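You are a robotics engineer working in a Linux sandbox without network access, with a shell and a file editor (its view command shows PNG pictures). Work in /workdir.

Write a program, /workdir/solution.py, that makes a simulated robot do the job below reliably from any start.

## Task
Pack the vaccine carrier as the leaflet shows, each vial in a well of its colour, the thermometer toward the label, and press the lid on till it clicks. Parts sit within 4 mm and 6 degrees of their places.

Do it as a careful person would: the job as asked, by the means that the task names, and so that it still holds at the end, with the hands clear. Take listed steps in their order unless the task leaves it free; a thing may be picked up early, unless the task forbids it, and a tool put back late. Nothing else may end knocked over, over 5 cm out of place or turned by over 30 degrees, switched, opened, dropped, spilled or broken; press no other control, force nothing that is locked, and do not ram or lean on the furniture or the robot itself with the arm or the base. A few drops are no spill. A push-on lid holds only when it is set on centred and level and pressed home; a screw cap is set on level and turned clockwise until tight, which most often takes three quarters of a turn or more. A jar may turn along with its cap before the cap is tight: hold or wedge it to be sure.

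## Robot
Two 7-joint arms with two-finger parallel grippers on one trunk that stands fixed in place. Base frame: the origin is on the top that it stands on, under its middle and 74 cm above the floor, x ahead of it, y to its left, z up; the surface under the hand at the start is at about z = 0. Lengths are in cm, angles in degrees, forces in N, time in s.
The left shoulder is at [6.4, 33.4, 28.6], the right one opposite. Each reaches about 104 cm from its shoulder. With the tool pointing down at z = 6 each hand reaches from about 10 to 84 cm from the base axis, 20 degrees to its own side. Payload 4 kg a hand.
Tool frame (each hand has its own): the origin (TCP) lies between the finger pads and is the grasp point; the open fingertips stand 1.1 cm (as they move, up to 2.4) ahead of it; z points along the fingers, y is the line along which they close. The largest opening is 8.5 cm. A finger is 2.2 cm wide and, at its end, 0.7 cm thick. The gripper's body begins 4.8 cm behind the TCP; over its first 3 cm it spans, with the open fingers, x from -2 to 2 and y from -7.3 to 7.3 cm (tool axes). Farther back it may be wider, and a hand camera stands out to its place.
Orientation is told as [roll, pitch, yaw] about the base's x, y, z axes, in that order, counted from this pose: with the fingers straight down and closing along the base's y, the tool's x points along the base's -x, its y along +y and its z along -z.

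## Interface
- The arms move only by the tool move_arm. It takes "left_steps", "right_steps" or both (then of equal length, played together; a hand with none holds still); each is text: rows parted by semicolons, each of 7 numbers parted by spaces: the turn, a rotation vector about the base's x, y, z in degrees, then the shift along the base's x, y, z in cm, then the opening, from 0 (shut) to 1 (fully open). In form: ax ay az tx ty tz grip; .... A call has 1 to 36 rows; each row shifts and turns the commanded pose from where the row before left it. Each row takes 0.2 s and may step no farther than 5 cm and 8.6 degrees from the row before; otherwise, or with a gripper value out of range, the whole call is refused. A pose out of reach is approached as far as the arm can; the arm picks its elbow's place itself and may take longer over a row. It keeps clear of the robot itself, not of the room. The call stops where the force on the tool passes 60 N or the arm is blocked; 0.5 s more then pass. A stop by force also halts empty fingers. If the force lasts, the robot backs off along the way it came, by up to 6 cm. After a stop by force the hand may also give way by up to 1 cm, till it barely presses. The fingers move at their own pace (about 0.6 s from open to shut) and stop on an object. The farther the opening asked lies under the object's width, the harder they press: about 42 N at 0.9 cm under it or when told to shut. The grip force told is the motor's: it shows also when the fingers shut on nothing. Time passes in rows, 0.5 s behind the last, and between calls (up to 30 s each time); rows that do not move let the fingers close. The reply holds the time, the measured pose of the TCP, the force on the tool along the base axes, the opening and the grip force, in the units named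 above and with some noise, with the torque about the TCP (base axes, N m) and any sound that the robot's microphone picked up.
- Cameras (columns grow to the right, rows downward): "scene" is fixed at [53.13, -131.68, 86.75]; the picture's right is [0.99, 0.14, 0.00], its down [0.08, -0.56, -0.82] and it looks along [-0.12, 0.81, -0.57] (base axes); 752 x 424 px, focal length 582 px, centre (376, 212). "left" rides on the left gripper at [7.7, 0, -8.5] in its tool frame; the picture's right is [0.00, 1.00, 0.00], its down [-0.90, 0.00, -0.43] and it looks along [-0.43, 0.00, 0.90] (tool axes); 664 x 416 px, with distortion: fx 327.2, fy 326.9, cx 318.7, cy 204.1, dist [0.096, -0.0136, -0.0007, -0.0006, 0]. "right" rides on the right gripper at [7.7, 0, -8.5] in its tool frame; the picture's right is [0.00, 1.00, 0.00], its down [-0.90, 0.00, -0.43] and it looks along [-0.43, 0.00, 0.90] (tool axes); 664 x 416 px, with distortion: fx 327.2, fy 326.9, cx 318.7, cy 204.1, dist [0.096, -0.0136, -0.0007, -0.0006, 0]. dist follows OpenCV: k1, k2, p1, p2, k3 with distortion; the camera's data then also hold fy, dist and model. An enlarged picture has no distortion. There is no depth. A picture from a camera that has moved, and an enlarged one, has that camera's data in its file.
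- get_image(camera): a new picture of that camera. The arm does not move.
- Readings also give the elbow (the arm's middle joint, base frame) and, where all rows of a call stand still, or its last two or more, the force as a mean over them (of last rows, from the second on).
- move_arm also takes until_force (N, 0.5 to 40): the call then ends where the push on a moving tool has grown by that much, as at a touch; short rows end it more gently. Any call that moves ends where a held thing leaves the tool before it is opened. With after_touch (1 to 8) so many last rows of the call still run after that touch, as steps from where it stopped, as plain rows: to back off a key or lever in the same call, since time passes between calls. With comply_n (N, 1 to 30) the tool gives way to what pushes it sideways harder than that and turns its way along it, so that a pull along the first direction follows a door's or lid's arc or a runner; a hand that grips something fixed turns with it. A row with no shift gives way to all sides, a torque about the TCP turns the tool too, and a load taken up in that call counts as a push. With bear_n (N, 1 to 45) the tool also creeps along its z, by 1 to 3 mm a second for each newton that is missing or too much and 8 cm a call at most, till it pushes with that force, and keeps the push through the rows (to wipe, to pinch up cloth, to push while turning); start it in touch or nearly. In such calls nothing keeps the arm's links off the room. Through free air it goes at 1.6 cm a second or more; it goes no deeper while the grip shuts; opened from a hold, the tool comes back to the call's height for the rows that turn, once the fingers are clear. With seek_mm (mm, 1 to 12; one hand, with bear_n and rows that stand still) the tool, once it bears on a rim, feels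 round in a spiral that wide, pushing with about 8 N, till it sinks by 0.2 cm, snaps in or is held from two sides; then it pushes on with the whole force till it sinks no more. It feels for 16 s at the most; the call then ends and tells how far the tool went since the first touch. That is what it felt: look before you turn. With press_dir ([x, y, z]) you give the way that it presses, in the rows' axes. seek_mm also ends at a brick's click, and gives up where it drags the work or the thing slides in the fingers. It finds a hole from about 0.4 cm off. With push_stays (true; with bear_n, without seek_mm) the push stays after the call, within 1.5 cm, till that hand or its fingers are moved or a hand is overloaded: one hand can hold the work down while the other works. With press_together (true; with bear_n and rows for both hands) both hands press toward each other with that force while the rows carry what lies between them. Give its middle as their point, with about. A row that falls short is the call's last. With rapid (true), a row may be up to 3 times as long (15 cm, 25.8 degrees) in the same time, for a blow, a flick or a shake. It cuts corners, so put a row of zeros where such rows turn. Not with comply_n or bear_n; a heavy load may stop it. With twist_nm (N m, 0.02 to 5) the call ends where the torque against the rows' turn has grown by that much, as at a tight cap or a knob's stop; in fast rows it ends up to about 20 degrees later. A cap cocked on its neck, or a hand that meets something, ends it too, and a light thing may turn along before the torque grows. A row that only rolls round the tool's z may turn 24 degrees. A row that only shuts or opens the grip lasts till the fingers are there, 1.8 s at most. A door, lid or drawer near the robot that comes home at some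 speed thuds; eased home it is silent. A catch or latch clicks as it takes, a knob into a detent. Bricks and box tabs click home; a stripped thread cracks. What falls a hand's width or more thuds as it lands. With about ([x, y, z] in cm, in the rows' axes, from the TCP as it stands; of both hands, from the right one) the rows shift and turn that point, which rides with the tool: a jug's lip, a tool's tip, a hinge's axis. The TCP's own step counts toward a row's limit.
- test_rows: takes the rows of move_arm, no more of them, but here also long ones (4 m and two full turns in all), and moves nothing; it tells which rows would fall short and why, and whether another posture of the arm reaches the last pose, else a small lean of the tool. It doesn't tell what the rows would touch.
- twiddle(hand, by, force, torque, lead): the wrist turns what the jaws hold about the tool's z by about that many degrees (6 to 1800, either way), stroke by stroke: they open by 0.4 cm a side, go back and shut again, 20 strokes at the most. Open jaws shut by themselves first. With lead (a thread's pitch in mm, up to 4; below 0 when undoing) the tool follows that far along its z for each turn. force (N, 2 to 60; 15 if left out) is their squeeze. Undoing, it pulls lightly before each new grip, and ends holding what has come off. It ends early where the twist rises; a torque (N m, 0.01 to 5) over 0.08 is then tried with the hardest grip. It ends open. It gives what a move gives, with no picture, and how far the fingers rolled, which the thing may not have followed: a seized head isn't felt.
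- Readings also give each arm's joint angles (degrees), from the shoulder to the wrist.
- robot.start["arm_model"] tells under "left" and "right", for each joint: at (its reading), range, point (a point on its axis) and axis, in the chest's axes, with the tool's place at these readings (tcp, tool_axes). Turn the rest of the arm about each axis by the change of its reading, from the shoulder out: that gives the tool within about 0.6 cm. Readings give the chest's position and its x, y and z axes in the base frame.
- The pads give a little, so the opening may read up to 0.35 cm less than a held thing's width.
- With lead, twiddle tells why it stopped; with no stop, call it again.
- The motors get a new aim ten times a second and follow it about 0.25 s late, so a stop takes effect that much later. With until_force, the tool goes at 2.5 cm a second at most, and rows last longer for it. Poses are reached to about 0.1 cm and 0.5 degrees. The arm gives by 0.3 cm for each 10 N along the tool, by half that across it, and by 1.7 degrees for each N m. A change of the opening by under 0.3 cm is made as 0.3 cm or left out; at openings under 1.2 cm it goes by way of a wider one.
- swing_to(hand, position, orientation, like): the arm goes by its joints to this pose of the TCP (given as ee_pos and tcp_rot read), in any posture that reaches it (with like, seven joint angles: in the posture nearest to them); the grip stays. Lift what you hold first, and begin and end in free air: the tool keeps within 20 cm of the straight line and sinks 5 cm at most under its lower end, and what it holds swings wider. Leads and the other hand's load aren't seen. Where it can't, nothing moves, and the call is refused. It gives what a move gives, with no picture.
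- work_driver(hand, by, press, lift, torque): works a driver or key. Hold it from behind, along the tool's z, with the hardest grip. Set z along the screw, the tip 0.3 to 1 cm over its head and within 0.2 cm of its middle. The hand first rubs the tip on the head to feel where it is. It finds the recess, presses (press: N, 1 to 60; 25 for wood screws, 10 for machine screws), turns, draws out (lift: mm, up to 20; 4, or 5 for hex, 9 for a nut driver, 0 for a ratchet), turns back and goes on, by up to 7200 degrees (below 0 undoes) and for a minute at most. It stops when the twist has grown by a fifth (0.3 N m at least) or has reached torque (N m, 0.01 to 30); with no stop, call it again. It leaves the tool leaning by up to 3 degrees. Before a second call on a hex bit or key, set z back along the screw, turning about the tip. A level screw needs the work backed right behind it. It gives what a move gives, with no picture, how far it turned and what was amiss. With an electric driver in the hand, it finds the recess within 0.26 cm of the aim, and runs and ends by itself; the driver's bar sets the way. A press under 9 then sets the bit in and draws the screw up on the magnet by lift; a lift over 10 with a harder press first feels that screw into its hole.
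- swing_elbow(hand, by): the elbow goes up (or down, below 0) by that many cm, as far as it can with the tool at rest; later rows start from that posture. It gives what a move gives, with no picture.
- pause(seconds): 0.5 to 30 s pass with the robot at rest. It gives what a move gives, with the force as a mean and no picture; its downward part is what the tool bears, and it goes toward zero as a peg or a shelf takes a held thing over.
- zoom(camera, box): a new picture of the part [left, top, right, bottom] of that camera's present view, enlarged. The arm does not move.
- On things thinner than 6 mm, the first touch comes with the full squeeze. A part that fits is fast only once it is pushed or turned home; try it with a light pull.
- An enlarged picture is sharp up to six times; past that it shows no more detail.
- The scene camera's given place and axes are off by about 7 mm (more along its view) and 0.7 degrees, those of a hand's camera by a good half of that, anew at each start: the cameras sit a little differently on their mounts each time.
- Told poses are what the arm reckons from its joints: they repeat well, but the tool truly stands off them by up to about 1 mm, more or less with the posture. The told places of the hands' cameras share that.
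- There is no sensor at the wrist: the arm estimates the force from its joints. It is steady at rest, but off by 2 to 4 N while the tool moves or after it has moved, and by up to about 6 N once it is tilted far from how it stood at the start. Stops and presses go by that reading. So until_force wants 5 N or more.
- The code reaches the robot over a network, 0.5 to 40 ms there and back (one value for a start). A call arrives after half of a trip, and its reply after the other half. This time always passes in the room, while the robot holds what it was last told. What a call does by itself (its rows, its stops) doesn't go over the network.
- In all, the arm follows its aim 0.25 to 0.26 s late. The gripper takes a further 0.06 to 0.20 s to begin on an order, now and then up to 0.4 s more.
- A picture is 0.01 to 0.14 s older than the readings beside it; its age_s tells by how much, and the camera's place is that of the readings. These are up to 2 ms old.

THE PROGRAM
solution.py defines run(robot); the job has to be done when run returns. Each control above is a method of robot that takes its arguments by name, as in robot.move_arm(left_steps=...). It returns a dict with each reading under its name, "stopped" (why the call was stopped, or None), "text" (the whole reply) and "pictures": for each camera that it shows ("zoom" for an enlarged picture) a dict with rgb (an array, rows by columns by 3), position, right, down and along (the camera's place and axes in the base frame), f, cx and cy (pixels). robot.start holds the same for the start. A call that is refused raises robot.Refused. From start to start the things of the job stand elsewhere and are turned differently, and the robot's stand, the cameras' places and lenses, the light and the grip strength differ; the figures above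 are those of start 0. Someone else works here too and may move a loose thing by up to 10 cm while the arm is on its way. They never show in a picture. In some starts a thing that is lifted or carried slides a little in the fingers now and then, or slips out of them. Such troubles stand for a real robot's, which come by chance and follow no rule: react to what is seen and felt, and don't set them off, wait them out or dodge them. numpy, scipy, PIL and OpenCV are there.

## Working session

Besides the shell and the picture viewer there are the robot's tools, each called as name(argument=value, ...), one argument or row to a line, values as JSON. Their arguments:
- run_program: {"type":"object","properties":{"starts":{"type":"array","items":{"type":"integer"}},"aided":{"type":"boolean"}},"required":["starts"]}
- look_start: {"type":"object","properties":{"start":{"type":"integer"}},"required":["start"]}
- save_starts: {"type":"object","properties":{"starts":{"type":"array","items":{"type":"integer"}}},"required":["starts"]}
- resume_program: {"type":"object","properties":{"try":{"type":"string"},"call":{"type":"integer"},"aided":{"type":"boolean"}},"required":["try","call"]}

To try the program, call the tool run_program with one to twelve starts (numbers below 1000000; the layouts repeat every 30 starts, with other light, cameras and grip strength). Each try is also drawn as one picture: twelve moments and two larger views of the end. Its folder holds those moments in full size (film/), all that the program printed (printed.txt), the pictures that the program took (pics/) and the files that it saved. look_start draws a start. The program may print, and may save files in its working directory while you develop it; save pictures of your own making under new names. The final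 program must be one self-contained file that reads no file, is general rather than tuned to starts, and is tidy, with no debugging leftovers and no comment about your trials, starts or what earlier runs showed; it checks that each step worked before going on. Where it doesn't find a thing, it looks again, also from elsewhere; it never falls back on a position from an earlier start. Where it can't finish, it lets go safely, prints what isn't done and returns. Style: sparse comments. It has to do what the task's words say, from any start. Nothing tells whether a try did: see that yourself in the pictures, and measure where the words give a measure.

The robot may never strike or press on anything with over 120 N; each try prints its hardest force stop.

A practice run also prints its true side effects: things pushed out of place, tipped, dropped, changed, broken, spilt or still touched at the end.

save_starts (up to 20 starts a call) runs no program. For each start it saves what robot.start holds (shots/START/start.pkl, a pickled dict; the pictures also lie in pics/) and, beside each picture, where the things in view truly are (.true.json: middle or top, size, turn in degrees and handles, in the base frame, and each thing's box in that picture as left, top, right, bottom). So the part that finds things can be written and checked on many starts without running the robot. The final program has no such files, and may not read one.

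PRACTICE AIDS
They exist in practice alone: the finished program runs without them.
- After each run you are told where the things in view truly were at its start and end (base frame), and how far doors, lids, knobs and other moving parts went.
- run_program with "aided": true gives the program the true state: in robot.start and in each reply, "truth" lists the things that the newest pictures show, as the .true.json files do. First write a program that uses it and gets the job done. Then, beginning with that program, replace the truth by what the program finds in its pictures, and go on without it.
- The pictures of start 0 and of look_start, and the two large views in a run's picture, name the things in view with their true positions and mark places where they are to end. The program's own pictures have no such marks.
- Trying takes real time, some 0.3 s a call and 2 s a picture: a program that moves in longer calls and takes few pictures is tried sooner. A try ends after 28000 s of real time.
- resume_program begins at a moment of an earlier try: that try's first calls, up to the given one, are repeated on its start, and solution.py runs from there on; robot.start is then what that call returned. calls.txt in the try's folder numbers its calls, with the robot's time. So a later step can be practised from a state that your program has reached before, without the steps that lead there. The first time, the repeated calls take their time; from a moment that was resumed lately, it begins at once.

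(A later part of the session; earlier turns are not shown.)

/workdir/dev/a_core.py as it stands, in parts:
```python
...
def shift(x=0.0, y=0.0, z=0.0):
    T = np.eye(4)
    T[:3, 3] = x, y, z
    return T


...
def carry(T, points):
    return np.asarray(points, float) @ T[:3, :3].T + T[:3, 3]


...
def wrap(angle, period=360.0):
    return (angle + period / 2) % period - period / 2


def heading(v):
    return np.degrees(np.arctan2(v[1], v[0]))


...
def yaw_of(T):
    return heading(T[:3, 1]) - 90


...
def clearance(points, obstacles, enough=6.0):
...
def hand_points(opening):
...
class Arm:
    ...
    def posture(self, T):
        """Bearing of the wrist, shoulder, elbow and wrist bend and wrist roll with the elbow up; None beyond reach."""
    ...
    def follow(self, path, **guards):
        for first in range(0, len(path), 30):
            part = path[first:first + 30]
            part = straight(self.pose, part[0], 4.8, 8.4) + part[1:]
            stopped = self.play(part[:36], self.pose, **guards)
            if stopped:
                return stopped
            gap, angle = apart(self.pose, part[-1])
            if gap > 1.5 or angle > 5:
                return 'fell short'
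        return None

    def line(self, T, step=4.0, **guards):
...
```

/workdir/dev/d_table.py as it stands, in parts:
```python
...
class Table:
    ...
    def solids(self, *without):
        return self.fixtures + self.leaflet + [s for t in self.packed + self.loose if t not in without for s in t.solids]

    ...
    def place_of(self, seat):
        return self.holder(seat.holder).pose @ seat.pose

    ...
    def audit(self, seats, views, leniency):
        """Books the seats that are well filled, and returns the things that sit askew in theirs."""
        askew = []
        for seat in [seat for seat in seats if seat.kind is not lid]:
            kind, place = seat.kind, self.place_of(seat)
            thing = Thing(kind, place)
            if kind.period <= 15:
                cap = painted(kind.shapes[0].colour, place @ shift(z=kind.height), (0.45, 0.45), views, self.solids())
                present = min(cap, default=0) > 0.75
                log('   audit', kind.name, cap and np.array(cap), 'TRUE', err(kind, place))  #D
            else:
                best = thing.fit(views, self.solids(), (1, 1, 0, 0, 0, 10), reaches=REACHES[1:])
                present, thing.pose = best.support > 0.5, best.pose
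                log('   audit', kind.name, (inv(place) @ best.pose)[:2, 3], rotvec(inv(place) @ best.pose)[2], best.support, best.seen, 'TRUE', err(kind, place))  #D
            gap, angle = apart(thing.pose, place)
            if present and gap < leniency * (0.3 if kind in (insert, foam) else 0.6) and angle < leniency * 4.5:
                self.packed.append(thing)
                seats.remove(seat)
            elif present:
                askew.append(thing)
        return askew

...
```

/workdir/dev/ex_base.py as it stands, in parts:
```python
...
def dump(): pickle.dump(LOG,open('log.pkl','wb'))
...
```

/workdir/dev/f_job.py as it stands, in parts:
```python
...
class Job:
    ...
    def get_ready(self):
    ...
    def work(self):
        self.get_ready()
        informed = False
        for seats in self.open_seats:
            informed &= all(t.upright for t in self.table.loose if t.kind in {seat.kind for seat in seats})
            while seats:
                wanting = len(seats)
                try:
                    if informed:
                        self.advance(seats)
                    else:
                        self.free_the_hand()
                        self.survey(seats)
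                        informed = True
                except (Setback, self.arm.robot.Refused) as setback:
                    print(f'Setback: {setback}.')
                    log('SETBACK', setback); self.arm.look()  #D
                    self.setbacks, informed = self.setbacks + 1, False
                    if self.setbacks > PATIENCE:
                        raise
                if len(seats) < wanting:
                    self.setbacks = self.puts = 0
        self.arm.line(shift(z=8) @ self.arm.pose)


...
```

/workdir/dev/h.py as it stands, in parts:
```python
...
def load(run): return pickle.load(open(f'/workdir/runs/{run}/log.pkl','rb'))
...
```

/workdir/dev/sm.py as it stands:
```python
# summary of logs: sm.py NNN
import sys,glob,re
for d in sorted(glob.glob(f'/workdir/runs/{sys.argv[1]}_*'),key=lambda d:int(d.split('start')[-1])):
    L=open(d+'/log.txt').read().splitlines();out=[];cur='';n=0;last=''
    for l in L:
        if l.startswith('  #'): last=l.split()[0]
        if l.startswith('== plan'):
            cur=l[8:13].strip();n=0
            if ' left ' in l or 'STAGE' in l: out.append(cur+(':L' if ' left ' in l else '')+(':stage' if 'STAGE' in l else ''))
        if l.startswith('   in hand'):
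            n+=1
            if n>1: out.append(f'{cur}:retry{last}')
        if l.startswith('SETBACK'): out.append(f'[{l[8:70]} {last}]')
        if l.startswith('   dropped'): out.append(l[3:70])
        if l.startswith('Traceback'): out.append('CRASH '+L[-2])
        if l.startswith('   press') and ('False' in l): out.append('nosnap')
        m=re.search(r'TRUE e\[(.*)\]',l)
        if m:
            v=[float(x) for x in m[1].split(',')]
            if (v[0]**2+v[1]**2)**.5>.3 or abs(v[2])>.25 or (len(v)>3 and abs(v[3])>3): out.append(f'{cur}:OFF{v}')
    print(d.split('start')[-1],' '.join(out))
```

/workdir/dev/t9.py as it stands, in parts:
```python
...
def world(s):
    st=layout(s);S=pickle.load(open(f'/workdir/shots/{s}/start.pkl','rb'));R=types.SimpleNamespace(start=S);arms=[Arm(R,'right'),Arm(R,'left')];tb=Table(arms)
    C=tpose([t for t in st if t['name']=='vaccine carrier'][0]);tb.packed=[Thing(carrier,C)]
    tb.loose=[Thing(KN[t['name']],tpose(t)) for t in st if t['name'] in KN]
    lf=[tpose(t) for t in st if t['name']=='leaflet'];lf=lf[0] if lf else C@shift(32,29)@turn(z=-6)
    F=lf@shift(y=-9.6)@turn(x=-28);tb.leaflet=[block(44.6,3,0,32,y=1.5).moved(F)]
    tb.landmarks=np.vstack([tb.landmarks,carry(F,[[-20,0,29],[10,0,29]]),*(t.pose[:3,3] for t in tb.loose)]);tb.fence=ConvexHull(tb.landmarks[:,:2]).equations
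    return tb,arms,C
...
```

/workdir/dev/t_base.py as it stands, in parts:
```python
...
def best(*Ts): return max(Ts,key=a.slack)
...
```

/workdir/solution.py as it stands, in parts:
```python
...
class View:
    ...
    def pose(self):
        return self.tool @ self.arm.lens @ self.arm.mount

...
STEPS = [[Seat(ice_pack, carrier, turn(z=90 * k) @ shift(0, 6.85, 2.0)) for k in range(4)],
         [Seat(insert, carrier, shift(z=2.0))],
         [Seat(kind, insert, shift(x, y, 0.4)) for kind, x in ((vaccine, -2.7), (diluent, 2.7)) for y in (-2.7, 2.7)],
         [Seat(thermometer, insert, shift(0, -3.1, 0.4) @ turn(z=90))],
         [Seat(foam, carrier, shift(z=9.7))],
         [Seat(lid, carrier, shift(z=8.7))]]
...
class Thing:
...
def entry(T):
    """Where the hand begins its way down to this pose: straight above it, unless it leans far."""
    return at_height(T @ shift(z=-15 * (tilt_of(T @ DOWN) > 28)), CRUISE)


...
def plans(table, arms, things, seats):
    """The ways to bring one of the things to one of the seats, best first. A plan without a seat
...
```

```bash
cd /workdir/dev; grep -v '^  #' ../runs/041_start7/log.txt | grep -n -A200 'plan vial insert' | cut -c1-150 | grep -v 'found\|carrier \[' | head -90; grep -n -A14 'plan thermo' ../runs/041_start16/log.txt | grep 'audit\|lower' | cut -c1-150;  grep  -A20 'plan foam' ../runs/041_start16/log.txt | grep -v '^  #' | cut -c1-150; python3 sm.py 041
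```

```text
62:== plan vial insert [12.89, -4.25, -0.08] right 5.98 0 lean 12 0.0 tilt 0.0 
63-   sight 0.04 0.27 0.87 [117] e[-0.15,-0.06,-0.08,-0.1]
64-   sight 0.1 0.02 0.92 [157] e[-0.09,0.03,-0.08,-0.1]
65-   grip 1.36 24.7
66-   gripped [-0.03, -0.0, -0.01] 0.78 [156] e[-0.11,0.05,-0.08,0.0]
67-   in hand [-0.04, 0.03, 0.28] [0.05, 0.1, 0.05] 0.89 [157] w 1.36 e[0.05,-0.01,0.23,0.2]
69-   lower 6 0.21 [0.01, -0.06] [0.0, -0.1, 1.7] w 1.36
71-   audit vial insert [-0.03, -0.07] 0.04 0.96 [120] TRUE e[0.06,0.07,-0.0,0.1]
72-== plan vaccine vial [24.57, 14.92, 0.04] right 4.61 0 lean 27 0.0 tilt 0.0 
73-   sight 0.26 0.0 1.0 [18] e[0.08,-0.03,0.04]
74-   sight 0.04 0.0 1.0 [35] e[0.07,-0.07,0.04]
75-   grip 2.39 25.0
76-   gripped [-0.01, 0.01, -0.01] 0.87 [30] e[0.09,-0.07,0.04]
77-   in hand [-0.02, -0.0, 0.08] [0.0, -0.02, 0.0] 0.87 [23] w 2.39 e[0.02,-0.09,0.05]
79-   wells [0.02, -0.01] 0.33 0.84 [56]
80-   lower 6 0.08 [0.05, -0.04] [-0.4, -1.6, 1.2] w 2.39
82-   audit vaccine vial [0.009999999776482582] TRUE e[-3.81,-3.87,0.0]
83-   audit vaccine vial [1.0] TRUE e[-0.04,-0.01,0.0]
84-   audit diluent vial [0.009999999776482582] TRUE e[17.95,7.45,2.4]
85-   audit diluent vial [0.009999999776482582] TRUE e[21.72,11.31,2.4]
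86-== plan diluent vial [33.37, 22.13, -0.01] right 4.55 0 lean 27 0.0 tilt 0.0 
87-   sight 0.13 0.0 1.0 [18] e[-0.12,-0.0,-0.01]
88-   sight 0.04 0.0 0.97 [34] e[-0.16,-0.01,-0.01]
89-   neighbour lid 0.12 [137]
90-   grip 2.39 25.3
91-   gripped [0.01, -0.02, 0.01] 0.88 [26] e[-0.14,-0.09,-0.01]
92-   in hand [-0.04, 0.0, 0.17] [-0.0, -0.05, -0.0] 0.88 [24] w 2.39 e[-0.11,0.08,0.06]
94-   wells [-0.01, -0.02] 0.12 0.52 [33]
95-   lower 6 0.11 [0.02, 0.04] [0.0, -0.8, 3.5] w 2.39
97-   audit vaccine vial [0.019999999552965164] TRUE e[-3.9,-3.83,0.0]
98-   audit diluent vial [1.0] TRUE e[-0.03,0.0,0.0]
99-   audit diluent vial [0.0] TRUE e[3.74,3.87,0.0]
100-== plan vaccine vial [53.2, -3.25, -0.09] right 3.63 0 lean -19 0.0 tilt 0.0 
101-   sight 0.06 0.0 0.88 [33] e[0.05,0.08,-0.09]
102-   neighbour lid 0.27 [15]
103-   sight 0.25 0.0 0.75 [53] e[0.18,-0.14,-0.09]
104-   grip 2.11 24.7
105-   gripped [-0.04, 0.16, 0.01] 0.62 [45] e[0.29,-0.03,-0.09]
106-   in hand [-0.19, -0.02, 0.13] [0.0, 0.53, -0.0] 0.98 [43] w 2.11 e[-0.16,-0.09,0.0]
108-   wells [-0.04, 0.02] 0.45 0.66 [118]
109-   lower 6 0.94 [0.02, -0.04] [0.7, -0.6, 3.8] w 2.11
111-   audit vaccine vial [1.0] TRUE e[-0.14,-0.01,0.0]
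112-   audit diluent vial [0.0] TRUE e[3.69,3.87,0.0]
113-== plan diluent vial [13.46, -29.61, -0.09] right -3.09 0 lean -38 0.0 tilt 0.0 STAGE
114-   sight 0.16 0.0 0.9 [29] e[0.03,-0.06,-0.09]
115-   sight 0.21 0.0 0.78 [55] e[-0.18,-0.0,-0.09]
116-SETBACK the right arm was stopped: fell short
117-SETBACK the right arm was stopped: fell short
118-SETBACK the right arm was stopped: fell short
119-SETBACK the right arm was stopped: fell short
120-SETBACK the right arm was stopped: fell short
121-SETBACK the right arm was stopped: fell short
122-SETBACK the right arm was stopped: fell short
123-SETBACK the right arm was stopped: fell short
124-SETBACK the right arm was stopped: fell short
125-SETBACK the right arm was stopped: fell short
128-   audit diluent vial [0.009999999776482582] TRUE e[3.86,3.81,0.0]
133-stock [('lid', 38.8, 6.3, 4.8, 0), ('foam', 41.7, -40.6, 1.3, 0), ('ther', 17.4, 12.9, 3.7, 0), ('dilu', 13.6, -29.5, 2.4, 0)] 1 1
134-   way 1 2.82 [2.8]
135-== plan diluent vial [13.55, -29.53, -0.07] right -5.93 2 lean -38 0.0 tilt 0.0 STAGE
136-   sight 0.14 0.0 0.86 [29] e[-0.01,-0.0,-0.07]
137-   sight 0.27 0.0 0.69 [54] e[-0.28,-0.04,-0.07]
138-SETBACK the right arm was stopped: fell short
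139-   way 1 1.55 [1.5]
140-   way 1 2.0 [2.0]
143-   audit diluent vial [0.0] TRUE e[3.87,3.87,0.0]
148-stock [('lid', 38.6, 6.3, 5.0, 0), ('foam', 41.6, -40.3, 1.8, 0), ('ther', 17.7, 12.7, 4.0, 0), ('dilu', 13.5, -29.5, 2.5, 0)] 1 1
149-   way 1 2.81 [2.8]
150-== plan diluent vial [13.54, -29.5, 0.01] right -8.89 3 lean -38 0.0 tilt 0.0 STAGE
151-   sight 0.07 0.0 0.9 [29] e[0.06,-0.03,0.01]
152-   sight 0.13 0.0 0.89 [55] e[-0.08,-0.04,0.01]
153-SETBACK the right arm was stopped: fell short
156-   audit diluent vial [0.0] TRUE e[3.8,3.77,0.0]
161-stock [('lid', 38.6, 6.3, 4.9, 0), ('foam', 41.6, -40.3, 1.8, 0), ('ther', 17.4, 12.8, 3.8, 0), ('dilu', 13.6, -29.6, 2.7, 0)] 1 1
162-   way 1 2.83 [2.8]
163-== plan diluent vial [13.6, -29.55, 0.15] right -12.1 4 lean -38 0.0 tilt 0.0 STAGE
164-   sight 0.15 0.0 0.9 [29] e[0.2,-0.04,0.15]
165-   sight 0.11 0.0 0.89 [55] e[0.15,-0.13,0.15]
166-   grip 2.11 24.8
167-   gripped [-0.04, 0.01, 0.03] 0.84 [45] e[0.09,-0.02,0.15]
168-   aside [12.89, -4.15, -0.08] 0.0
169-SETBACK the right arm was stopped: fell short
170-   aside [12.89, -4.15, -0.08] 0.0
199-   lower 6 0.12 [-0.02, -0.01] [-1.0, 0.8, 1.2] w 1.21
== plan foam pad [38.39, -49.11, -0.05] right 5.38 0 lean 22 0.0 tilt 0.0 
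   sight 0.06 0.03 0.77 [74] e[0.09,0.05,-0.05,-0.2]
   sight 0.05 0.0 0.69 [109] e[0.13,0.08,-0.05,-0.2]
   grip 1.33 4.1
   gripped [-0.04, 0.08, -0.02] 0.65 [93] e[-0.15,0.11,-0.05,-0.3]
   in hand [-0.05, -0.09, -0.4] [-0.29, 0.19, 0.2] 0.83 [96] w 1.36 e[0.01,-0.04,-0.46,0.1]
   carrier [0.09, 0.06] 0.05 0.85 [304]
   lower 6 0.22 [-0.04, -0.04] [-1.9, 0.2, -1.3] w 1.36
   carrier [-0.02, 0.02] -0.07 0.95 [397]
   audit foam pad [0.05, -0.13] 0.14 0.6 [133] TRUE e[0.14,0.05,0.0,-0.1]
== plan lid [43.55, 10.88, 0.13] right 5.54 0 lean 0.0 0.0 tilt 0.0 
   sight 0.14 0.05 0.97 [203] e[-0.06,0.0,0.13,0.4]
   sight 0.08 0.01 0.86 [229] e[-0.1,-0.07,0.13,0.4]
   grip 1.55 39.4
7 ice p:OFF[-9.74, -0.09, -0.04, -89.7] ice p:OFF[-9.69, -9.77, -0.04, 0.3] ice p:OFF[-0.0, -9.72, -0.04, -89.7] ice p:OFF[-9.81, -0.03, -0.04, -89.8] ice p:OFF[-9.78, -0.11, -0.04, -89.8] ice p:OFF[-9.67, -0.2, -0.04, -89.9] vacci:OFF[-3.81, -3.87, 0.0] vacci:OFF[17.95, 7.45, 2.4] vacci:OFF[21.72, 11.31, 2.4] dilue:OFF[-3.9, -3.83, 0.0] dilue:OFF[3.74, 3.87, 0.0] vacci:OFF[3.69, 3.87, 0.0] dilue:stage [the right arm was stopped: fell short #54] [the right arm was stopped: fell short #55] [the right arm was stopped: fell short #56] [the right arm was stopped: fell short #57] [the right arm was stopped: fell short #58] [the right arm was stopped: fell short #59] [the right arm was stopped: fell short #60] [the right arm was stopped: fell short #61] [the right arm was stopped: fell short #62] [the right arm was stopped: fell short #63] dilue:OFF[3.86, 3.81, 0.0] dilue:stage [the right arm was stopped: fell short #74] dilue:OFF[3.87, 3.87, 0.0] dilue:stage [the right arm was stopped: fell short #85] dilue:OFF[3.8, 3.77, 0.0] dilue:stage [the right arm was stopped: fell short #97]
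16 ice p:OFF[-0.09, 9.58, -0.04, 89.9] ice p:OFF[-9.77, 9.6, -0.04, -0.1] ice p:OFF[-9.79, -0.09, -0.04, 89.9] ice p:OFF[-9.6, -0.15, -0.03, -90.0] ice p:OFF[-9.7, -0.13, -0.04, -90.0] ice p:retry#27 ice p:OFF[0.09, 9.59, -0.03, 90.0] dilue:OFF[-0.92, -20.06, 2.4] dilue:OFF[2.93, -16.27, 2.4] dilue:OFF[3.72, 3.89, 0.0] vacci:OFF[-3.81, -4.07, 0.0] vacci:OFF[3.83, 3.69, 0.0] vacci:OFF[3.68, 3.77, 0.0]
```

View /workdir/runs/041_start7/film.png

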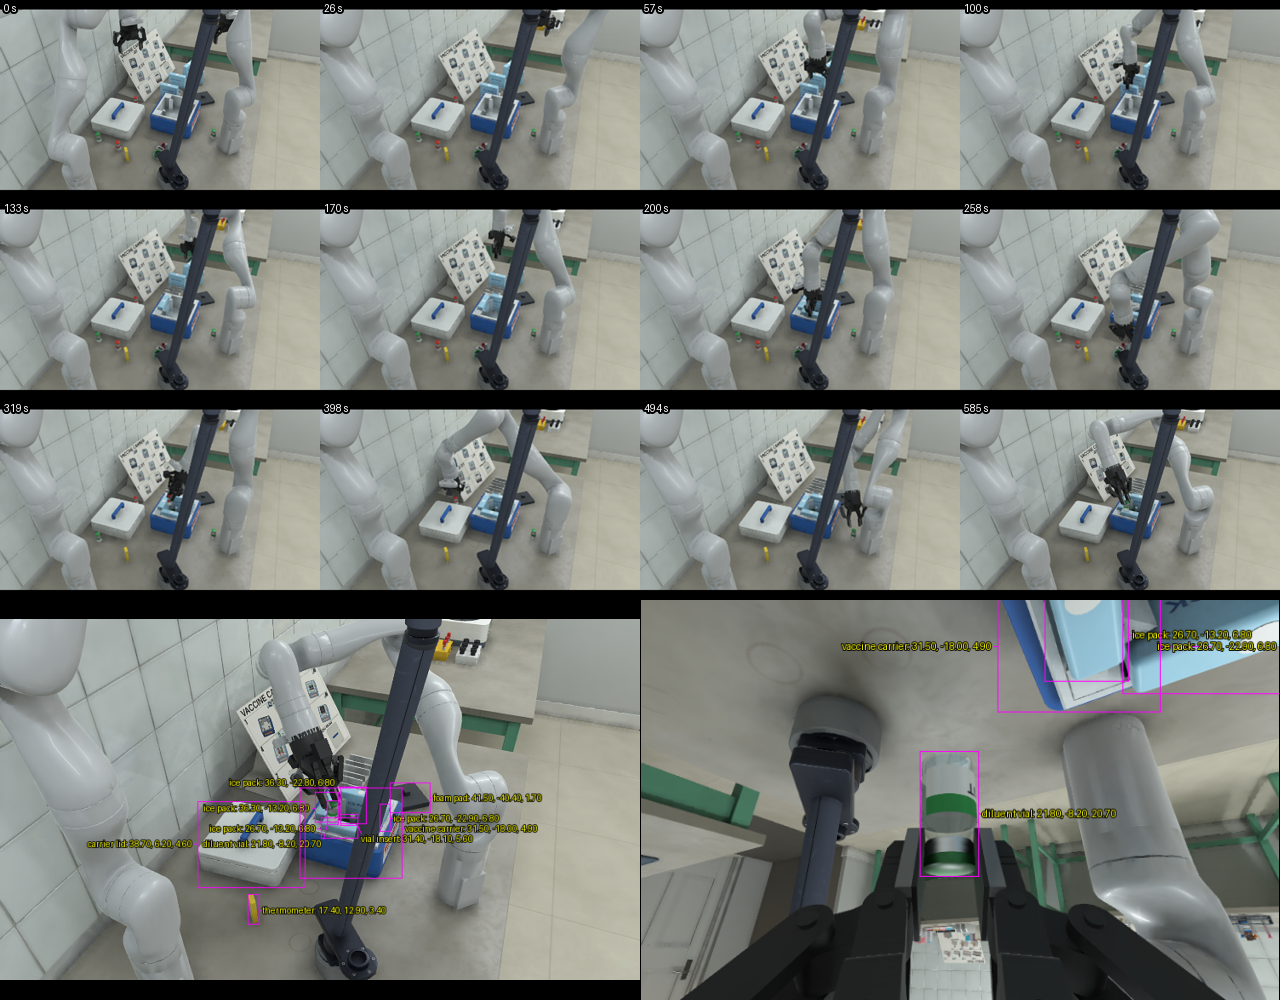

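```bash
cd /workdir/dev; cat > z_dev.py <<'EOF'

import pickle, time, traceback, sys, io
LOG = []
CALLS = [0]
def log(*a):
    with open('log.txt', 'a') as f:
        print(*[np.round(x.astype(float), 2).tolist() if isinstance(x, np.ndarray) else round(float(x), 2) if isinstance(x, (float, np.floating)) else x for x in a], file=f)
def err(kind, pose):
    ts = [t for t in LOG[-1]['truth'] or [] if kind.name in t['name'] and 'rack' not in t['name']]
    if not ts: return ''
    c = carry(pose, [0, 0, kind.height / 2]); t = min(ts, key=lambda t: np.linalg.norm(c - t['centre']))
    return 'e' + str((c - t['centre']).round(2).tolist() + [round(float(wrap(heading(pose[:3, 0]) - t['yaw'], kind.period)), 1)] * (kind.period > 15)).replace(' ', '')
def _look(self):
    reply = self.robot.get_image(camera=self.side)
    pic = dict(reply['pictures'][self.side]); pic['rgb'] = None
    tag = sys._getframe(1).f_code.co_name
    LOG.append(dict(tag=tag, cam=self.side, pic=pic, png=cv2.imencode('.png', reply['pictures'][self.side]['rgb'])[1], truth=reply.get('truth'), pose=self.pose.copy(), width=self.width, lens=self.lens, mount=self.mount.copy(), table=self.table_colour))
    log('  #%d' % (len(LOG) - 1), tag, 'cpu', time.process_time(), 'call', CALLS[0])
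    v = View(reply['pictures'][self.side], self); v.truth = reply.get('truth'); v.entry = LOG[-1]
    return v
Arm.look = _look
class Counted:
    def __init__(s, r): s._r = r; s.start = r.start; s.Refused = r.Refused
    def __getattr__(s, n):
        def f(**k):
            CALLS[0] += 1; r = getattr(s._r, n)(**k); s.last = r; return r
        return f
def _named(robot):
    d = {'robot': robot, **{k: v for k, v in globals().items() if isinstance(v, Kind) or isinstance(v, type) and v.__module__ == __name__}}
    d.update({f'seat{i}{j}': s for i, st in enumerate(STEPS) for j, s in enumerate(st)}); return d
def snap(job):
    ids = {id(v): k for k, v in _named(job.arm.robot).items()}
    class P(pickle.Pickler):
        def persistent_id(s, o): return ids.get(id(o))
    P(open(f'job{CALLS[0]}.pkl', 'wb')).dump(job); log('-- snapshot', CALLS[0])
def unsnap(robot, path):
    d = _named(robot)
    class U(pickle.Unpickler):
        def persistent_load(s, k): return d[k]
    return U(open(path, 'rb')).load()
if 'Job' in globals():
    _advance = Job.advance
    def advance(self, seats):
        snap(self); _advance(self, seats)
    Job.advance = advance
_run = run
def run(robot):
    robot = Counted(robot)
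    if 'RESUME' in globals():
        job = unsnap(robot, RESUME); CALLS[0] = int(RESUME.split('job')[-1][:-4]); job.get_ready = lambda: None
        for arm in job.arms: arm.__dict__.setdefault('failed_grasps', [])
        globals().get('tweak', lambda job: 0)(job)
        def make(cls, robot): return job
        Job.__new__ = make; Job.__init__ = lambda s, r: None
        del job.get_ready; Job.get_ready = lambda s: None
    try: _run(robot)
    except Exception:
        log(traceback.format_exc()); raise
    finally: pickle.dump(LOG, open('log.pkl', 'wb'))
EOF
cat > build.py <<'EOF'
import sys,re
final='--final' in sys.argv
names=[a for a in sys.argv[1:] if not a.startswith('-')] or ['d_table','e_plan','f_job']
res=[a[2:] for a in sys.argv[1:] if a.startswith('-r')]   # -r041_start7/job210
parts=['a_core','b_vision','c_things']+names+([] if final else ['z_dev'])
s=''.join(open(f'/workdir/dev/{p}.py').read() for p in parts)
if res: s+=f"RESUME='/workdir/runs/{res[0]}.pkl'\n"
if final: s=''.join(l for l in s.splitlines(True) if not l.rstrip().endswith('#D'))
compile(s,'solution','exec')
open('/workdir/solution.py','w').write(s);print(len(s.splitlines()),'lines')
EOF
python3 - <<'EOF'
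s=open('a_core.py').read()
s=s.replace("""            if gap > 1.5 or angle > 5:
""","""            if gap > 1.5 or angle > 5:
                log('   short', gap, angle, self.pose[:3, 3], part[-1][:3, 3], self.joints.round(), np.round(self.posture(part[-1]) or 0), self.robot.last['text'][:200].replace('\\n', ' '))  #D
""")
open('a_core.py','w').write(s)
s=open('d_table.py').read()
s=s.replace("log('   audit', kind.name, cap and np.array(cap), 'TRUE', err(kind, place))","log('   audit', kind.name, cap and np.array(cap), 'TRUE', err(kind, place)) if max(cap, default=1) > .1 else 0")
s=s.replace("best.support, best.seen, 'TRUE', err(kind, place))  #D","best.support, best.seen, 'TRUE', err(kind, place)) if best.support > .2 else 0  #D")
open('d_table.py','w').write(s)
s=open('f_job.py').read()
s=s.replace("""        self.get_ready()
        informed = False
""","""        self.get_ready()
        informed = False
        informed = bool(self.table.loose)  #D
""")
open('f_job.py','w').write(s)
EOF
python3 build.py; cat > t28.py <<'EOF'
from t9 import *
tb,arms,C=world(7)
tb.packed+=[Thing(ice_pack,tb.place_of(x)) for x in STEPS[0]]+[Thing(insert,tb.place_of(STEPS[1][0]))]
v=[t for t in tb.loose if t.kind is diluent and t.pose[1,3]<-20];tb.loose=[t for t in tb.loose if t.kind in(lid,foam,thermometer)]+v;tb.vacated=[shift(13,-4)]
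for p in plans(tb,arms,v,STEPS[2][2:3])[:400]:
    T=p.thing.pose@p.grasp
    key=(p.arm.side,p.grip.lean,round(yaw_of(T)),bool(p.seat))
    if key in globals().setdefault('S',set()): continue
    S.add(key);print(key,round(p.merit,1),p.opening,np.round(p.arm.posture(T)),np.round(p.arm.posture(entry(T))),round(clearance(carry(T,hand_points(p.opening)),tb.solids(p.thing)),1))
EOF
python3 t28.py | head -40
```

```text
1704 lines
('right', -45, -207, False) -3.2 3.9 [-13.  44. 137.  44. 180.] [-17.  23. 111.  91. 172.] 0.5
('right', -45, -87, False) -3.5 3.9 [ 77.  44. 138.  43. 179.] [ 81.  22. 112.  90. 188.] 0.4
('right', -38, -207, False) -3.6 3.9 [-11.  39. 142.  37. 180.] [-15.  15. 116.  86. 171.] 0.5
('right', -45, -222, False) -4.5 3.9 [-25.  44. 140.  41. 182.] [-29.  21. 114.  90. 171.] 0.4
('right', -38, -192, False) -10.7 3.0999999999999996 [ -0.  39. 140.  39. 180.] [ -3.  17. 114.  87. 173.] -0.0
('right', -45, -72, False) -11.0 3.0999999999999996 [ 89.  44. 142.  39. 177.] [ 95.  20. 116.  89. 189.] -0.0
('right', -45, -192, False) -12.7 3.0999999999999996 [ -1.  44. 135.  46. 180.] [ -4.  24. 108.  92. 174.] -0.2
('left', -45, -72, False) -13.7 3.0999999999999996 [-90.  47. 114.  28. 168.] [-96.  14. 125.  17. 111.] -0.0
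```

run_program(
  starts=[1,3,7,8,10,13,14,15,17,19,21,24],
  aided=true,
)

```text
start 1: the program ran to its end; ended at 606 s after 366 calls; force stops 0; side effects: none; picture: runs/042_start1/film.png
truly, at the start (base frame, cm): ice pack middle [49.1, -25.0, 5.2], turned 53.0 degrees; ice pack middle [53.8, -28.7, 5.2], turned 53.0 degrees; ice pack middle [58.6, -32.3, 5.2], turned 53.0 degrees; ice pack middle [62.2, -51.4, 4.8], turned 76.0 degrees; vial insert middle [9.3, -13.3, 3.6], turned -48.0 degrees; vaccine vial middle [42.4, -8.2, 2.5], turned -18.0 degrees; vaccine vial middle [22.6, 10.0, 2.5], turned -154.0 degrees; diluent vial middle [26.8, 6.0, 2.5], turned 72.0 degrees; thermometer middle [11.1, -0.9, 3.4], turned 9.0 degrees; foam pad middle [30.7, -45.7, 1.7], turned -23.0 degrees; carrier lid middle [38.0, 16.0, 4.6], turned 47.0 degrees; ice pack rack middle [56.2, -30.5, 1.3], turned -37.0 degrees; vaccine carrier middle [31.5, -18.0, 4.9], turned -45.0 degrees
truly, at the end (base frame, cm): ice pack middle [36.3, -13.2, 6.8], turned -45.0 degrees; ice pack middle [26.7, -22.9, 6.8], turned 135.0 degrees; ice pack middle [26.7, -13.1, 6.8], turned -135.0 degrees; ice pack middle [36.3, -22.8, 6.8], turned 45.0 degrees; vaccine vial middle [27.4, -18.1, 4.9], turned -61.0 degrees; carrier lid middle [31.5, -18.0, 13.3], turned 135.0 degrees; vaccine carrier middle [31.5, -18.0, 4.9], turned -45.0 degrees; ice pack rack middle [56.2, -30.5, 1.3], turned -37.0 degrees
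The carrier is packed and its lid has clicked shut.

start 3: the program ran to its end; ended at 648 s after 376 calls; force stops 0; side effects: none; picture: runs/042_start3/film.png
truly, at the start (base frame, cm): ice pack middle [67.8, -39.0, 4.8], turned -148.0 degrees; ice pack middle [53.1, -41.0, 4.8], turned -54.0 degrees; ice pack middle [57.8, -25.3, 5.2], turned 52.0 degrees; ice pack middle [62.5, -29.0, 5.2], turned 52.0 degrees; vial insert middle [14.5, 2.6, 3.6], turned -22.0 degrees; vaccine vial middle [9.8, 11.6, 2.5], turned 162.0 degrees; vaccine vial middle [4.2, 22.2, 2.5], turned -133.0 degrees; diluent vial middle [32.7, 23.7, 2.5], turned -35.0 degrees; diluent vial middle [25.5, 20.4, 2.5], turned 32.0 degrees; thermometer middle [19.7, 11.2, 3.4], turned 41.0 degrees; foam pad middle [23.8, -33.3, 1.7], turned 45.0 degrees; carrier lid middle [44.1, 13.3, 4.6], turned -53.0 degrees; ice pack rack middle [55.4, -23.4, 1.3], turned -38.0 degrees; vaccine carrier middle [31.5, -11.0, 4.9], turned -45.0 degrees; leaflet middle [71.5, -11.8, 13.3], turned -50.0 degrees
truly, at the end (base frame, cm): ice pack middle [36.2, -15.7, 6.8], turned -135.0 degrees; ice pack middle [26.7, -6.0, 6.8], turned -135.0 degrees; ice pack middle [36.3, -6.1, 6.8], turned -45.0 degrees; ice pack middle [26.7, -15.7, 6.8], turned 135.0 degrees; foam pad middle [31.7, -10.8, 11.4], turned -135.0 degrees; carrier lid middle [31.5, -11.0, 13.3], turned -45.0 degrees; vaccine carrier middle [31.5, -11.0, 4.9], turned -45.0 degrees; ice pack rack middle [55.4, -23.4, 1.3], turned -38.0 degrees
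The carrier is packed and its lid has clicked shut.

start 7: the program ran to its end; ended at 695 s after 421 calls; force stops 0; side effects: none; picture: runs/042_start7/film.png
truly, at the start (base frame, cm): ice pack middle [50.1, -22.8, 5.2], turned 42.0 degrees; ice pack middle [67.8, -44.9, 4.8], turned -60.0 degrees; ice pack middle [58.1, -31.7, 5.2], turned 42.0 degrees; ice pack middle [60.1, -49.3, 4.8], turned 155.0 degrees; vial insert middle [13.0, -4.2, 3.6], turned 123.0 degrees; vaccine vial middle [24.7, 14.8, 2.5], turned 180.0 degrees; vaccine vial middle [53.2, -3.3, 2.5], turned -169.0 degrees; diluent vial middle [13.5, -29.4, 2.5], turned -42.0 degrees; diluent vial middle [33.5, 22.0, 2.5], turned -4.0 degrees; thermometer middle [17.4, 12.9, 3.4], turned -4.0 degrees; foam pad middle [41.5, -40.4, 1.7], turned 85.0 degrees; carrier lid middle [42.7, 9.2, 4.6], turned -43.0 degrees; vaccine carrier middle [31.5, -18.0, 4.9], turned -45.0 degrees; ice pack rack middle [56.1, -29.5, 1.3], turned -48.0 degrees; leaflet middle [73.6, -18.6, 13.3], turned -51.0 degrees
truly, at the end (base frame, cm): ice pack middle [36.4, -22.8, 6.8], turned 45.0 degrees; ice pack middle [36.2, -13.2, 6.8], turned -45.0 degrees; ice pack middle [26.7, -13.2, 6.8], turned -135.0 degrees; ice pack middle [26.6, -22.8, 6.8], turned -45.0 degrees; vaccine vial middle [27.6, -18.0, 4.9], turned 40.0 degrees; diluent vial middle [31.5, -21.8, 4.9], turned -93.0 degrees; foam pad middle [31.5, -18.0, 11.4], turned -45.0 degrees; carrier lid middle [31.5, -18.0, 13.3], turned 135.0 degrees; vaccine carrier middle [31.5, -18.0, 4.9], turned -45.0 degrees; ice pack rack middle [56.1, -29.5, 1.3], turned -48.0 degrees
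Setback: the right arm was stopped: fell short.
The carrier is packed and its lid has clicked shut.

start 8: the program ran to its end; ended at 648 s after 383 calls; force stops 0; side effects: none; picture: runs/042_start8/film.png
truly, at the start (base frame, cm): ice pack middle [54.9, -0.3, 4.8], turned 66.0 degrees; ice pack middle [54.1, -26.5, 5.2], turned 48.0 degrees; ice pack middle [51.2, -46.8, 4.8], turned 119.0 degrees; ice pack middle [69.4, -48.9, 4.8], turned -7.0 degrees; vial insert middle [12.5, -7.7, 3.6], turned -31.0 degrees; vaccine vial middle [48.9, -8.5, 2.5], turned -157.0 degrees; vaccine vial middle [10.4, 9.4, 2.5], turned -164.0 degrees; diluent vial middle [51.5, 6.4, 2.5], turned 45.0 degrees; diluent vial middle [40.7, -3.8, 2.5], turned 68.0 degrees; thermometer middle [19.6, 6.8, 3.4], turned -10.0 degrees; foam pad middle [34.1, -44.2, 1.7], turned -62.0 degrees; carrier lid middle [38.1, 17.6, 4.6], turned 134.0 degrees; vaccine carrier middle [31.5, -18.0, 4.9], turned -45.0 degrees; ice pack rack middle [56.3, -28.5, 1.3], turned -42.0 degrees
truly, at the end (base frame, cm): ice pack middle [26.7, -13.1, 6.8], turned -135.0 degrees; ice pack middle [36.3, -22.9, 6.8], turned -135.0 degrees; ice pack middle [36.3, -13.2, 6.8], turned 135.0 degrees; ice pack middle [26.7, -22.9, 6.8], turned 135.0 degrees; vaccine vial middle [27.8, -18.0, 4.9], turned 56.0 degrees; diluent vial middle [31.6, -21.7, 4.9], turned 1.0 degrees; diluent vial middle [35.4, -17.9, 4.9], turned 159.0 degrees; foam pad middle [31.4, -18.0, 11.4], turned -135.0 degrees; carrier lid middle [31.5, -18.0, 13.3], turned -45.0 degrees; vaccine carrier middle [31.5, -18.0, 4.9], turned -45.0 degrees; ice pack rack middle [56.3, -28.5, 1.3], turned -42.0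 degrees
Setback: the vial insert is not where it was.
The carrier is packed and its lid has clicked shut.

start 10: the program ran to its end; ended at 651 s after 425 calls; force stops 0; side effects: none; picture: runs/042_start10/film.png
truly, at the start (base frame, cm): ice pack middle [46.9, -26.2, 5.2], turned 43.0 degrees; ice pack middle [51.0, -30.5, 5.2], turned 43.0 degrees; ice pack middle [55.2, -34.9, 5.2], turned 43.0 degrees; ice pack middle [65.8, -45.6, 4.8], turned -8.0 degrees; vial insert middle [10.4, -11.6, 3.6], turned 150.0 degrees; vaccine vial middle [42.8, -16.9, 2.5], turned 141.0 degrees; vaccine vial middle [16.5, -0.5, 2.5], turned 38.0 degrees; diluent vial middle [16.0, 14.3, 2.5], turned -124.0 degrees; diluent vial middle [56.4, -0.3, 2.5], turned 152.0 degrees; thermometer middle [13.8, 7.4, 3.4], turned 42.0 degrees; foam pad middle [39.9, -52.9, 1.7], turned 58.0 degrees; carrier lid middle [35.2, 8.5, 4.6], turned -51.0 degrees; ice pack rack middle [53.1, -32.7, 1.3], turned -47.0 degrees; vaccine carrier middle [27.9, -21.6, 4.9], turned -45.0 degrees; leaflet middle [70.4, -22.8, 13.3], turned -50.0 degrees
truly, at the end (base frame, cm): ice pack middle [32.7, -16.8, 6.8], turned 135.0 degrees; ice pack middle [23.1, -16.8, 6.8], turned -135.0 degrees; ice pack middle [32.9, -26.4, 6.8], turned -135.0 degrees; ice pack middle [23.1, -26.4, 6.8], turned 135.0 degrees; vaccine vial middle [27.8, -17.8, 4.9], turned -11.0 degrees; diluent vial middle [31.7, -21.6, 4.9], turned -167.0 degrees; carrier lid middle [27.9, -21.6, 13.3], turned 135.0 degrees; vaccine carrier middle [27.9, -21.6, 4.9], turned -45.0 degrees; ice pack rack middle [53.1, -32.7, 1.3], turned -47.0 degrees
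Setback: the right arm was stopped: fell short.
The carrier is packed and its lid has clicked shut.

start 13: the program ran to its end; ended at 779 s after 436 calls; force stops 0; side effects: none; picture: runs/042_start13/film.png
truly, at the start (base frame, cm): ice pack middle [30.5, -39.8, 4.8], turned -70.0 degrees; ice pack middle [48.2, -41.4, 4.8], turned -150.0 degrees; ice pack middle [61.0, -49.5, 4.8], turned 28.0 degrees; ice pack middle [63.4, -34.8, 5.2], turned 44.0 degrees; vial insert middle [10.9, -12.5, 3.6], turned -34.0 degrees; vaccine vial middle [24.8, 19.1, 2.5], turned -124.0 degrees; vaccine vial middle [26.5, 2.4, 2.5], turned 64.0 degrees; diluent vial middle [21.8, -1.3, 2.5], turned -6.0 degrees; diluent vial middle [20.7, 12.2, 2.5], turned 160.0 degrees; thermometer middle [12.9, -0.9, 3.4], turned 35.0 degrees; foam pad middle [41.0, -34.5, 1.7], turned -38.0 degrees; carrier lid middle [40.6, 10.0, 4.6], turned -146.0 degrees; vaccine carrier middle [31.5, -18.0, 4.9], turned -45.0 degrees; ice pack rack middle [57.2, -28.3, 1.3], turned -46.0 degrees; leaflet middle [73.6, -18.6, 13.3], turned -51.0 degrees
truly, at the end (base frame, cm): vial insert middle [31.6, -18.0, 5.6], turned -44.0 degrees; vaccine vial middle [31.6, -14.2, 4.9], turned -33.0 degrees; vaccine vial middle [27.8, -18.1, 4.9], turned -117.0 degrees; diluent vial middle [35.4, -17.9, 4.9], turned 35.0 degrees; diluent vial middle [31.6, -21.8, 4.9], turned 83.0 degrees; thermometer middle [29.4, -20.2, 5.8], turned 46.0 degrees; carrier lid middle [31.5, -18.0, 13.3], turned -45.0 degrees; vaccine carrier middle [31.5, -18.0, 4.9], turned -45.0 degrees; ice pack rack middle [57.2, -28.3, 1.3], turned -47.0 degrees
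Setback: no foam pad is to be seen.
The carrier is packed and its lid has clicked shut.

start 14: the program ran to its end; ended at 703 s after 425 calls; force stops 0; side effects: none; picture: runs/042_start14/film.png
truly, at the start (base frame, cm): ice pack middle [50.6, -16.7, 5.2], turned 38.0 degrees; ice pack middle [54.3, -21.4, 5.2], turned 38.0 degrees; ice pack middle [58.0, -26.1, 5.2], turned 38.0 degrees; ice pack middle [49.6, -37.0, 4.8], turned -114.0 degrees; vial insert middle [14.4, 3.6, 3.6], turned -51.0 degrees; vaccine vial middle [26.5, 15.2, 2.5], turned -138.0 degrees; vaccine vial middle [23.4, 9.9, 2.5], turned 91.0 degrees; diluent vial middle [12.5, -15.3, 2.5], turned 165.0 degrees; diluent vial middle [29.3, 21.0, 2.5], turned 36.0 degrees; thermometer middle [18.9, 14.8, 3.4], turned -7.0 degrees; foam pad middle [38.3, -31.7, 1.7], turned -44.0 degrees; carrier lid middle [44.0, 11.6, 4.6], turned -137.0 degrees; leaflet middle [73.0, -11.9, 13.3], turned -52.0 degrees; ice pack rack middle [56.1, -23.8, 1.3], turned -52.0 degrees; vaccine carrier middle [31.5, -11.0, 4.9], turned -45.0 degrees
truly, at the end (base frame, cm): ice pack middle [26.7, -6.1, 6.8], turned 45.0 degrees; ice pack middle [26.7, -15.8, 6.8], turned -45.0 degrees; ice pack middle [36.3, -6.1, 6.8], turned 135.0 degrees; carrier lid middle [31.5, -11.0, 13.3], turned -45.0 degrees; vaccine carrier middle [31.5, -11.0, 4.9], turned -45.0 degrees; ice pack rack middle [56.1, -23.8, 1.3], turned -52.0 degrees
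Setback: the carrier is not where it was.
Setback: the right arm was stopped: fell short.
The carrier is packed and its lid has clicked shut.

start 15: the program ran to its end; ended at 1402 s after 537 calls; force stops 0; side effects: none; picture: runs/042_start15/film.png
truly, at the start (base frame, cm): ice pack middle [49.6, -18.8, 5.2], turned 48.0 degrees; ice pack middle [54.1, -22.8, 5.2], turned 48.0 degrees; ice pack middle [58.6, -26.7, 5.2], turned 48.0 degrees; ice pack middle [67.5, -39.9, 1.4], turned 50.0 degrees; vial insert middle [11.5, -5.2, 3.6], turned -56.0 degrees; vaccine vial middle [20.5, 13.4, 2.5], turned -41.0 degrees; vaccine vial middle [27.7, 22.0, 2.5], turned 2.0 degrees; diluent vial middle [7.4, 18.6, 2.5], turned -57.0 degrees; diluent vial middle [28.6, 29.1, 2.5], turned -7.0 degrees; thermometer middle [18.2, 7.8, 3.4], turned 47.0 degrees; foam pad middle [32.2, -37.7, 1.7], turned 174.0 degrees; carrier lid middle [44.2, 13.0, 4.6], turned 52.0 degrees; leaflet middle [72.0, -11.4, 13.3], turned -54.0 degrees; ice pack rack middle [56.3, -24.7, 1.3], turned -42.0 degrees; vaccine carrier middle [31.5, -11.0, 4.9], turned -45.0 degrees
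truly, at the end (base frame, cm): ice pack middle [36.3, -6.0, 6.8], turned 135.0 degrees; ice pack middle [36.3, -15.8, 6.8], turned -135.0 degrees; ice pack middle [26.7, -6.1, 6.8], turned -135.0 degrees; ice pack middle [63.3, -36.4, 1.4], turned 49.0 degrees; vial insert middle [11.5, -5.2, 3.6], turned -56.0 degrees; vaccine vial middle [20.5, 13.4, 2.5], turned -41.0 degrees; vaccine vial middle [27.7, 22.0, 2.5], turned 2.0 degrees; diluent vial middle [7.4, 18.6, 2.5], turned -57.0 degrees; diluent vial middle [28.6, 29.1, 2.5], turned -7.0 degrees; thermometer middle [18.2, 7.8, 3.4], turned 47.0 degrees; foam pad middle [32.2, -37.7, 1.7], turned 174.0 degrees; carrier lid middle [44.2, 13.0, 4.6], turned 52.0 degrees; leaflet middle [72.0, -11.4, 13.3], turned -54.0 degrees; ice pack rack middle [52.9, -22.3, 1.3], turned -41.0 degrees; vaccine carrier middle [31.5, -11.0, 4.9], turned -45.0 degrees
Setback: the right arm was stopped: fell short.
Setback: the right arm was stopped: fell short.
Setback: a toppled ice pack had to be righted first.
Setback: the right arm was stopped: fell short.
Setback: the toppled ice pack is boxed in.
Setback: the toppled ice pack is boxed in.
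Setback: the toppled ice pack is boxed in.
Setback: the toppled ice pack is boxed in.
Setback: the toppled ice pack is boxed in.
Setback: the toppled ice pack is boxed in.
Setback: the toppled ice pack is boxed in.
Setback: the toppled ice pack is boxed in.
Setback: the toppled ice pack is boxed in.
Setback: the toppled ice pack is boxed in.
Setback: the toppled ice pack is boxed in.
Giving up. Not packed: ice pack, vial insert, vaccine vial, vaccine vial, diluent vial, diluent vial, thermometer, foam pad, lid

start 17: the program ran to its end; ended at 781 s after 458 calls; force stops 0; side effects: none; picture: runs/042_start17/film.png
truly, at the start (base frame, cm): ice pack middle [52.6, -18.9, 5.2], turned 46.0 degrees; ice pack middle [57.0, -23.0, 5.2], turned 46.0 degrees; ice pack middle [55.6, -39.0, 4.8], turned 170.0 degrees; ice pack middle [62.9, -50.2, 4.8], turned 44.0 degrees; vial insert middle [11.9, -8.0, 3.6], turned -38.0 degrees; vaccine vial middle [33.2, 22.7, 2.5], turned -54.0 degrees; vaccine vial middle [24.8, 3.0, 2.5], turned 16.0 degrees; diluent vial middle [17.8, 18.3, 2.5], turned -128.0 degrees; diluent vial middle [8.3, 3.5, 2.5], turned -60.0 degrees; thermometer middle [23.7, 17.2, 3.4], turned 6.0 degrees; foam pad middle [25.2, -34.6, 1.7], turned -139.0 degrees; carrier lid middle [45.9, 13.8, 4.6], turned -48.0 degrees; vaccine carrier middle [35.0, -14.5, 4.9], turned -45.0 degrees; ice pack rack middle [59.1, -25.1, 1.3], turned -44.0 degrees; leaflet middle [75.1, -12.9, 13.3], turned -52.0 degrees
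truly, at the end (base frame, cm): ice pack middle [39.8, -19.2, 6.8], turned 45.0 degrees; ice pack middle [30.2, -19.3, 6.8], turned -45.0 degrees; ice pack middle [30.2, -9.6, 6.8], turned -135.0 degrees; ice pack middle [39.8, -9.8, 6.8], turned 135.0 degrees; foam pad middle [34.9, -14.5, 11.4], turned -46.0 degrees; carrier lid middle [35.0, -14.5, 13.3], turned 135.0 degrees; vaccine carrier middle [35.0, -14.5, 4.9], turned -45.0 degrees; ice pack rack middle [59.1, -25.1, 1.3], turned -44.0 degrees
Setback: the ice pack slipped out of the fingers.
Setback: the thermometer does not sit in its place.
Setback: the foam pad slipped out of the fingers.
The carrier is packed and its lid has clicked shut.

start 19: the program ran to its end; ended at 986 s after 583 calls; force stops 0; side effects: none; picture: runs/042_start19/film.png
truly, at the start (base frame, cm): ice pack middle [53.2, -19.2, 5.2], turned 50.0 degrees; ice pack middle [59.9, 3.8, 4.8], turned 18.0 degrees; ice pack middle [54.7, -43.9, 4.8], turned -152.0 degrees; ice pack middle [72.7, -44.7, 4.8], turned 74.0 degrees; vial insert middle [14.3, -6.0, 3.6], turned -44.0 degrees; vaccine vial middle [29.1, 4.2, 2.5], turned 4.0 degrees; vaccine vial middle [24.0, 17.1, 2.5], turned -92.0 degrees; diluent vial middle [20.0, -18.7, 2.5], turned 142.0 degrees; diluent vial middle [14.3, 12.2, 2.5], turned 170.0 degrees; thermometer middle [19.3, 10.7, 3.4], turned 36.0 degrees; foam pad middle [42.9, -34.9, 1.7], turned -31.0 degrees; carrier lid middle [45.9, 12.4, 4.6], turned -43.0 degrees; vaccine carrier middle [35.0, -14.5, 4.9], turned -45.0 degrees; ice pack rack middle [60.1, -24.9, 1.3], turned -40.0 degrees; leaflet middle [78.6, -16.1, 13.3], turned -52.0 degrees
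truly, at the end (base frame, cm): ice pack middle [30.7, -20.2, 6.8], turned 136.0 degrees; ice pack middle [30.7, -10.5, 6.8], turned 46.0 degrees; foam pad middle [35.3, -15.1, 11.4], turned 46.0 degrees; carrier lid middle [35.4, -15.2, 13.3], turned 135.0 degrees; vaccine carrier middle [35.4, -15.2, 4.9], turned -44.0 degrees; ice pack rack middle [60.1, -24.9, 1.3], turned -40.0 degrees
Setback: the foam pad does not sit in its place.
Setback: the foam pad does not sit in its place.
Setback: no foam pad is to be seen.
Setback: the foam pad does not sit in its place.
Setback: the foam pad is not where it was.
The carrier is packed and its lid has clicked shut.

start 21: the program ran to its end; ended at 651 s after 374 calls; force stops 0; side effects: none; picture: runs/042_start21/film.png
truly, at the start (base frame, cm): ice pack middle [39.7, -36.2, 5.2], turned -7.0 degrees; ice pack middle [39.0, -42.2, 5.2], turned -7.0 degrees; ice pack middle [38.3, -48.1, 5.2], turned -7.0 degrees; ice pack middle [25.7, -46.1, 4.8], turned -64.0 degrees; vial insert middle [20.0, 3.0, 3.6], turned -95.0 degrees; vaccine vial middle [43.5, 12.7, 2.5], turned -169.0 degrees; vaccine vial middle [49.6, 9.1, 2.5], turned 177.0 degrees; diluent vial middle [56.7, 6.4, 2.5], turned -167.0 degrees; diluent vial middle [18.6, 15.2, 2.5], turned -134.0 degrees; thermometer middle [35.6, 18.8, 3.4], turned -7.0 degrees; foam pad middle [25.4, -33.6, 1.7], turned -84.0 degrees; carrier lid middle [55.8, -9.4, 4.6], turned -101.0 degrees; vaccine carrier middle [29.5, -15.0, 4.9], turned -90.0 degrees; ice pack rack middle [38.6, -45.1, 1.3], turned -97.0 degrees; leaflet middle [58.6, -45.5, 13.3], turned -96.0 degrees
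truly, at the end (base frame, cm): ice pack middle [36.3, -14.9, 6.8], turned 90.0 degrees; ice pack middle [29.5, -8.3, 6.8], turned -180.0 degrees; ice pack middle [29.6, -21.9, 6.8], turned 0.0 degrees; ice pack middle [22.7, -14.9, 6.8], turned 90.0 degrees; foam pad middle [29.5, -15.2, 11.4], turned 180.0 degrees; carrier lid middle [29.5, -15.0, 13.3], turned 90.0 degrees; vaccine carrier middle [29.5, -15.0, 4.9], turned -90.0 degrees; ice pack rack middle [38.6, -45.1, 1.3], turned -97.0 degrees
The carrier is packed and its lid has clicked shut.

start 24: the program ran to its end; ended at 707 s after 415 calls; force stops 0; side effects: none; picture: runs/042_start24/film.png
truly, at the start (base frame, cm): ice pack middle [57.5, 4.3, 4.8], turned 39.0 degrees; ice pack middle [53.4, -26.9, 5.2], turned 46.0 degrees; ice pack middle [57.7, -31.1, 5.2], turned 46.0 degrees; ice pack middle [66.0, -47.2, 4.8], turned 50.0 degrees; vial insert middle [9.1, -10.4, 3.6], turned -65.0 degrees; vaccine vial middle [20.7, -0.1, 2.5], turned -152.0 degrees; vaccine vial middle [13.1, -24.0, 2.5], turned -127.0 degrees; diluent vial middle [45.9, -7.8, 2.5], turned -23.0 degrees; diluent vial middle [18.2, 17.0, 2.5], turned -177.0 degrees; thermometer middle [28.0, 3.9, 3.4], turned -4.0 degrees; foam pad middle [40.4, -36.4, 1.7], turned 177.0 degrees; carrier lid middle [40.2, 12.3, 4.6], turned 48.0 degrees; vaccine carrier middle [31.5, -18.0, 4.9], turned -45.0 degrees; ice pack rack middle [55.5, -29.0, 1.3], turned -44.0 degrees; leaflet middle [72.9, -20.4, 13.3], turned -50.0 degrees
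truly, at the end (base frame, cm): ice pack middle [26.7, -22.9, 6.8], turned 135.0 degrees; ice pack middle [36.3, -13.2, 6.8], turned -45.0 degrees; ice pack middle [26.7, -13.2, 6.8], turned -135.0 degrees; ice pack middle [36.4, -22.9, 6.8], turned 45.0 degrees; vial insert middle [31.3, -18.1, 5.6], turned -45.0 degrees; vaccine vial middle [31.3, -14.3, 4.9], turned -54.0 degrees; vaccine vial middle [27.5, -18.1, 4.9], turned 158.0 degrees; diluent vial middle [35.1, -18.1, 4.9], turned 55.0 degrees; diluent vial middle [31.4, -21.9, 4.9], turned -87.0 degrees; thermometer middle [29.1, -20.3, 5.8], turned 47.0 degrees; foam pad middle [31.5, -18.0, 11.4], turned 45.0 degrees; carrier lid middle [31.5, -18.0, 13.3], turned 135.0 degrees; vaccine carrier middle [31.5, -18.0, 4.9], turned -45.0 degrees; ice pack rack middle [55.5, -29.0, 1.3], turned -45.0 degrees
Setback: the thermometer does not sit in its place.
Setback: the foam pad does not sit in its place.
The carrier is packed and its lid has clicked shut.
```

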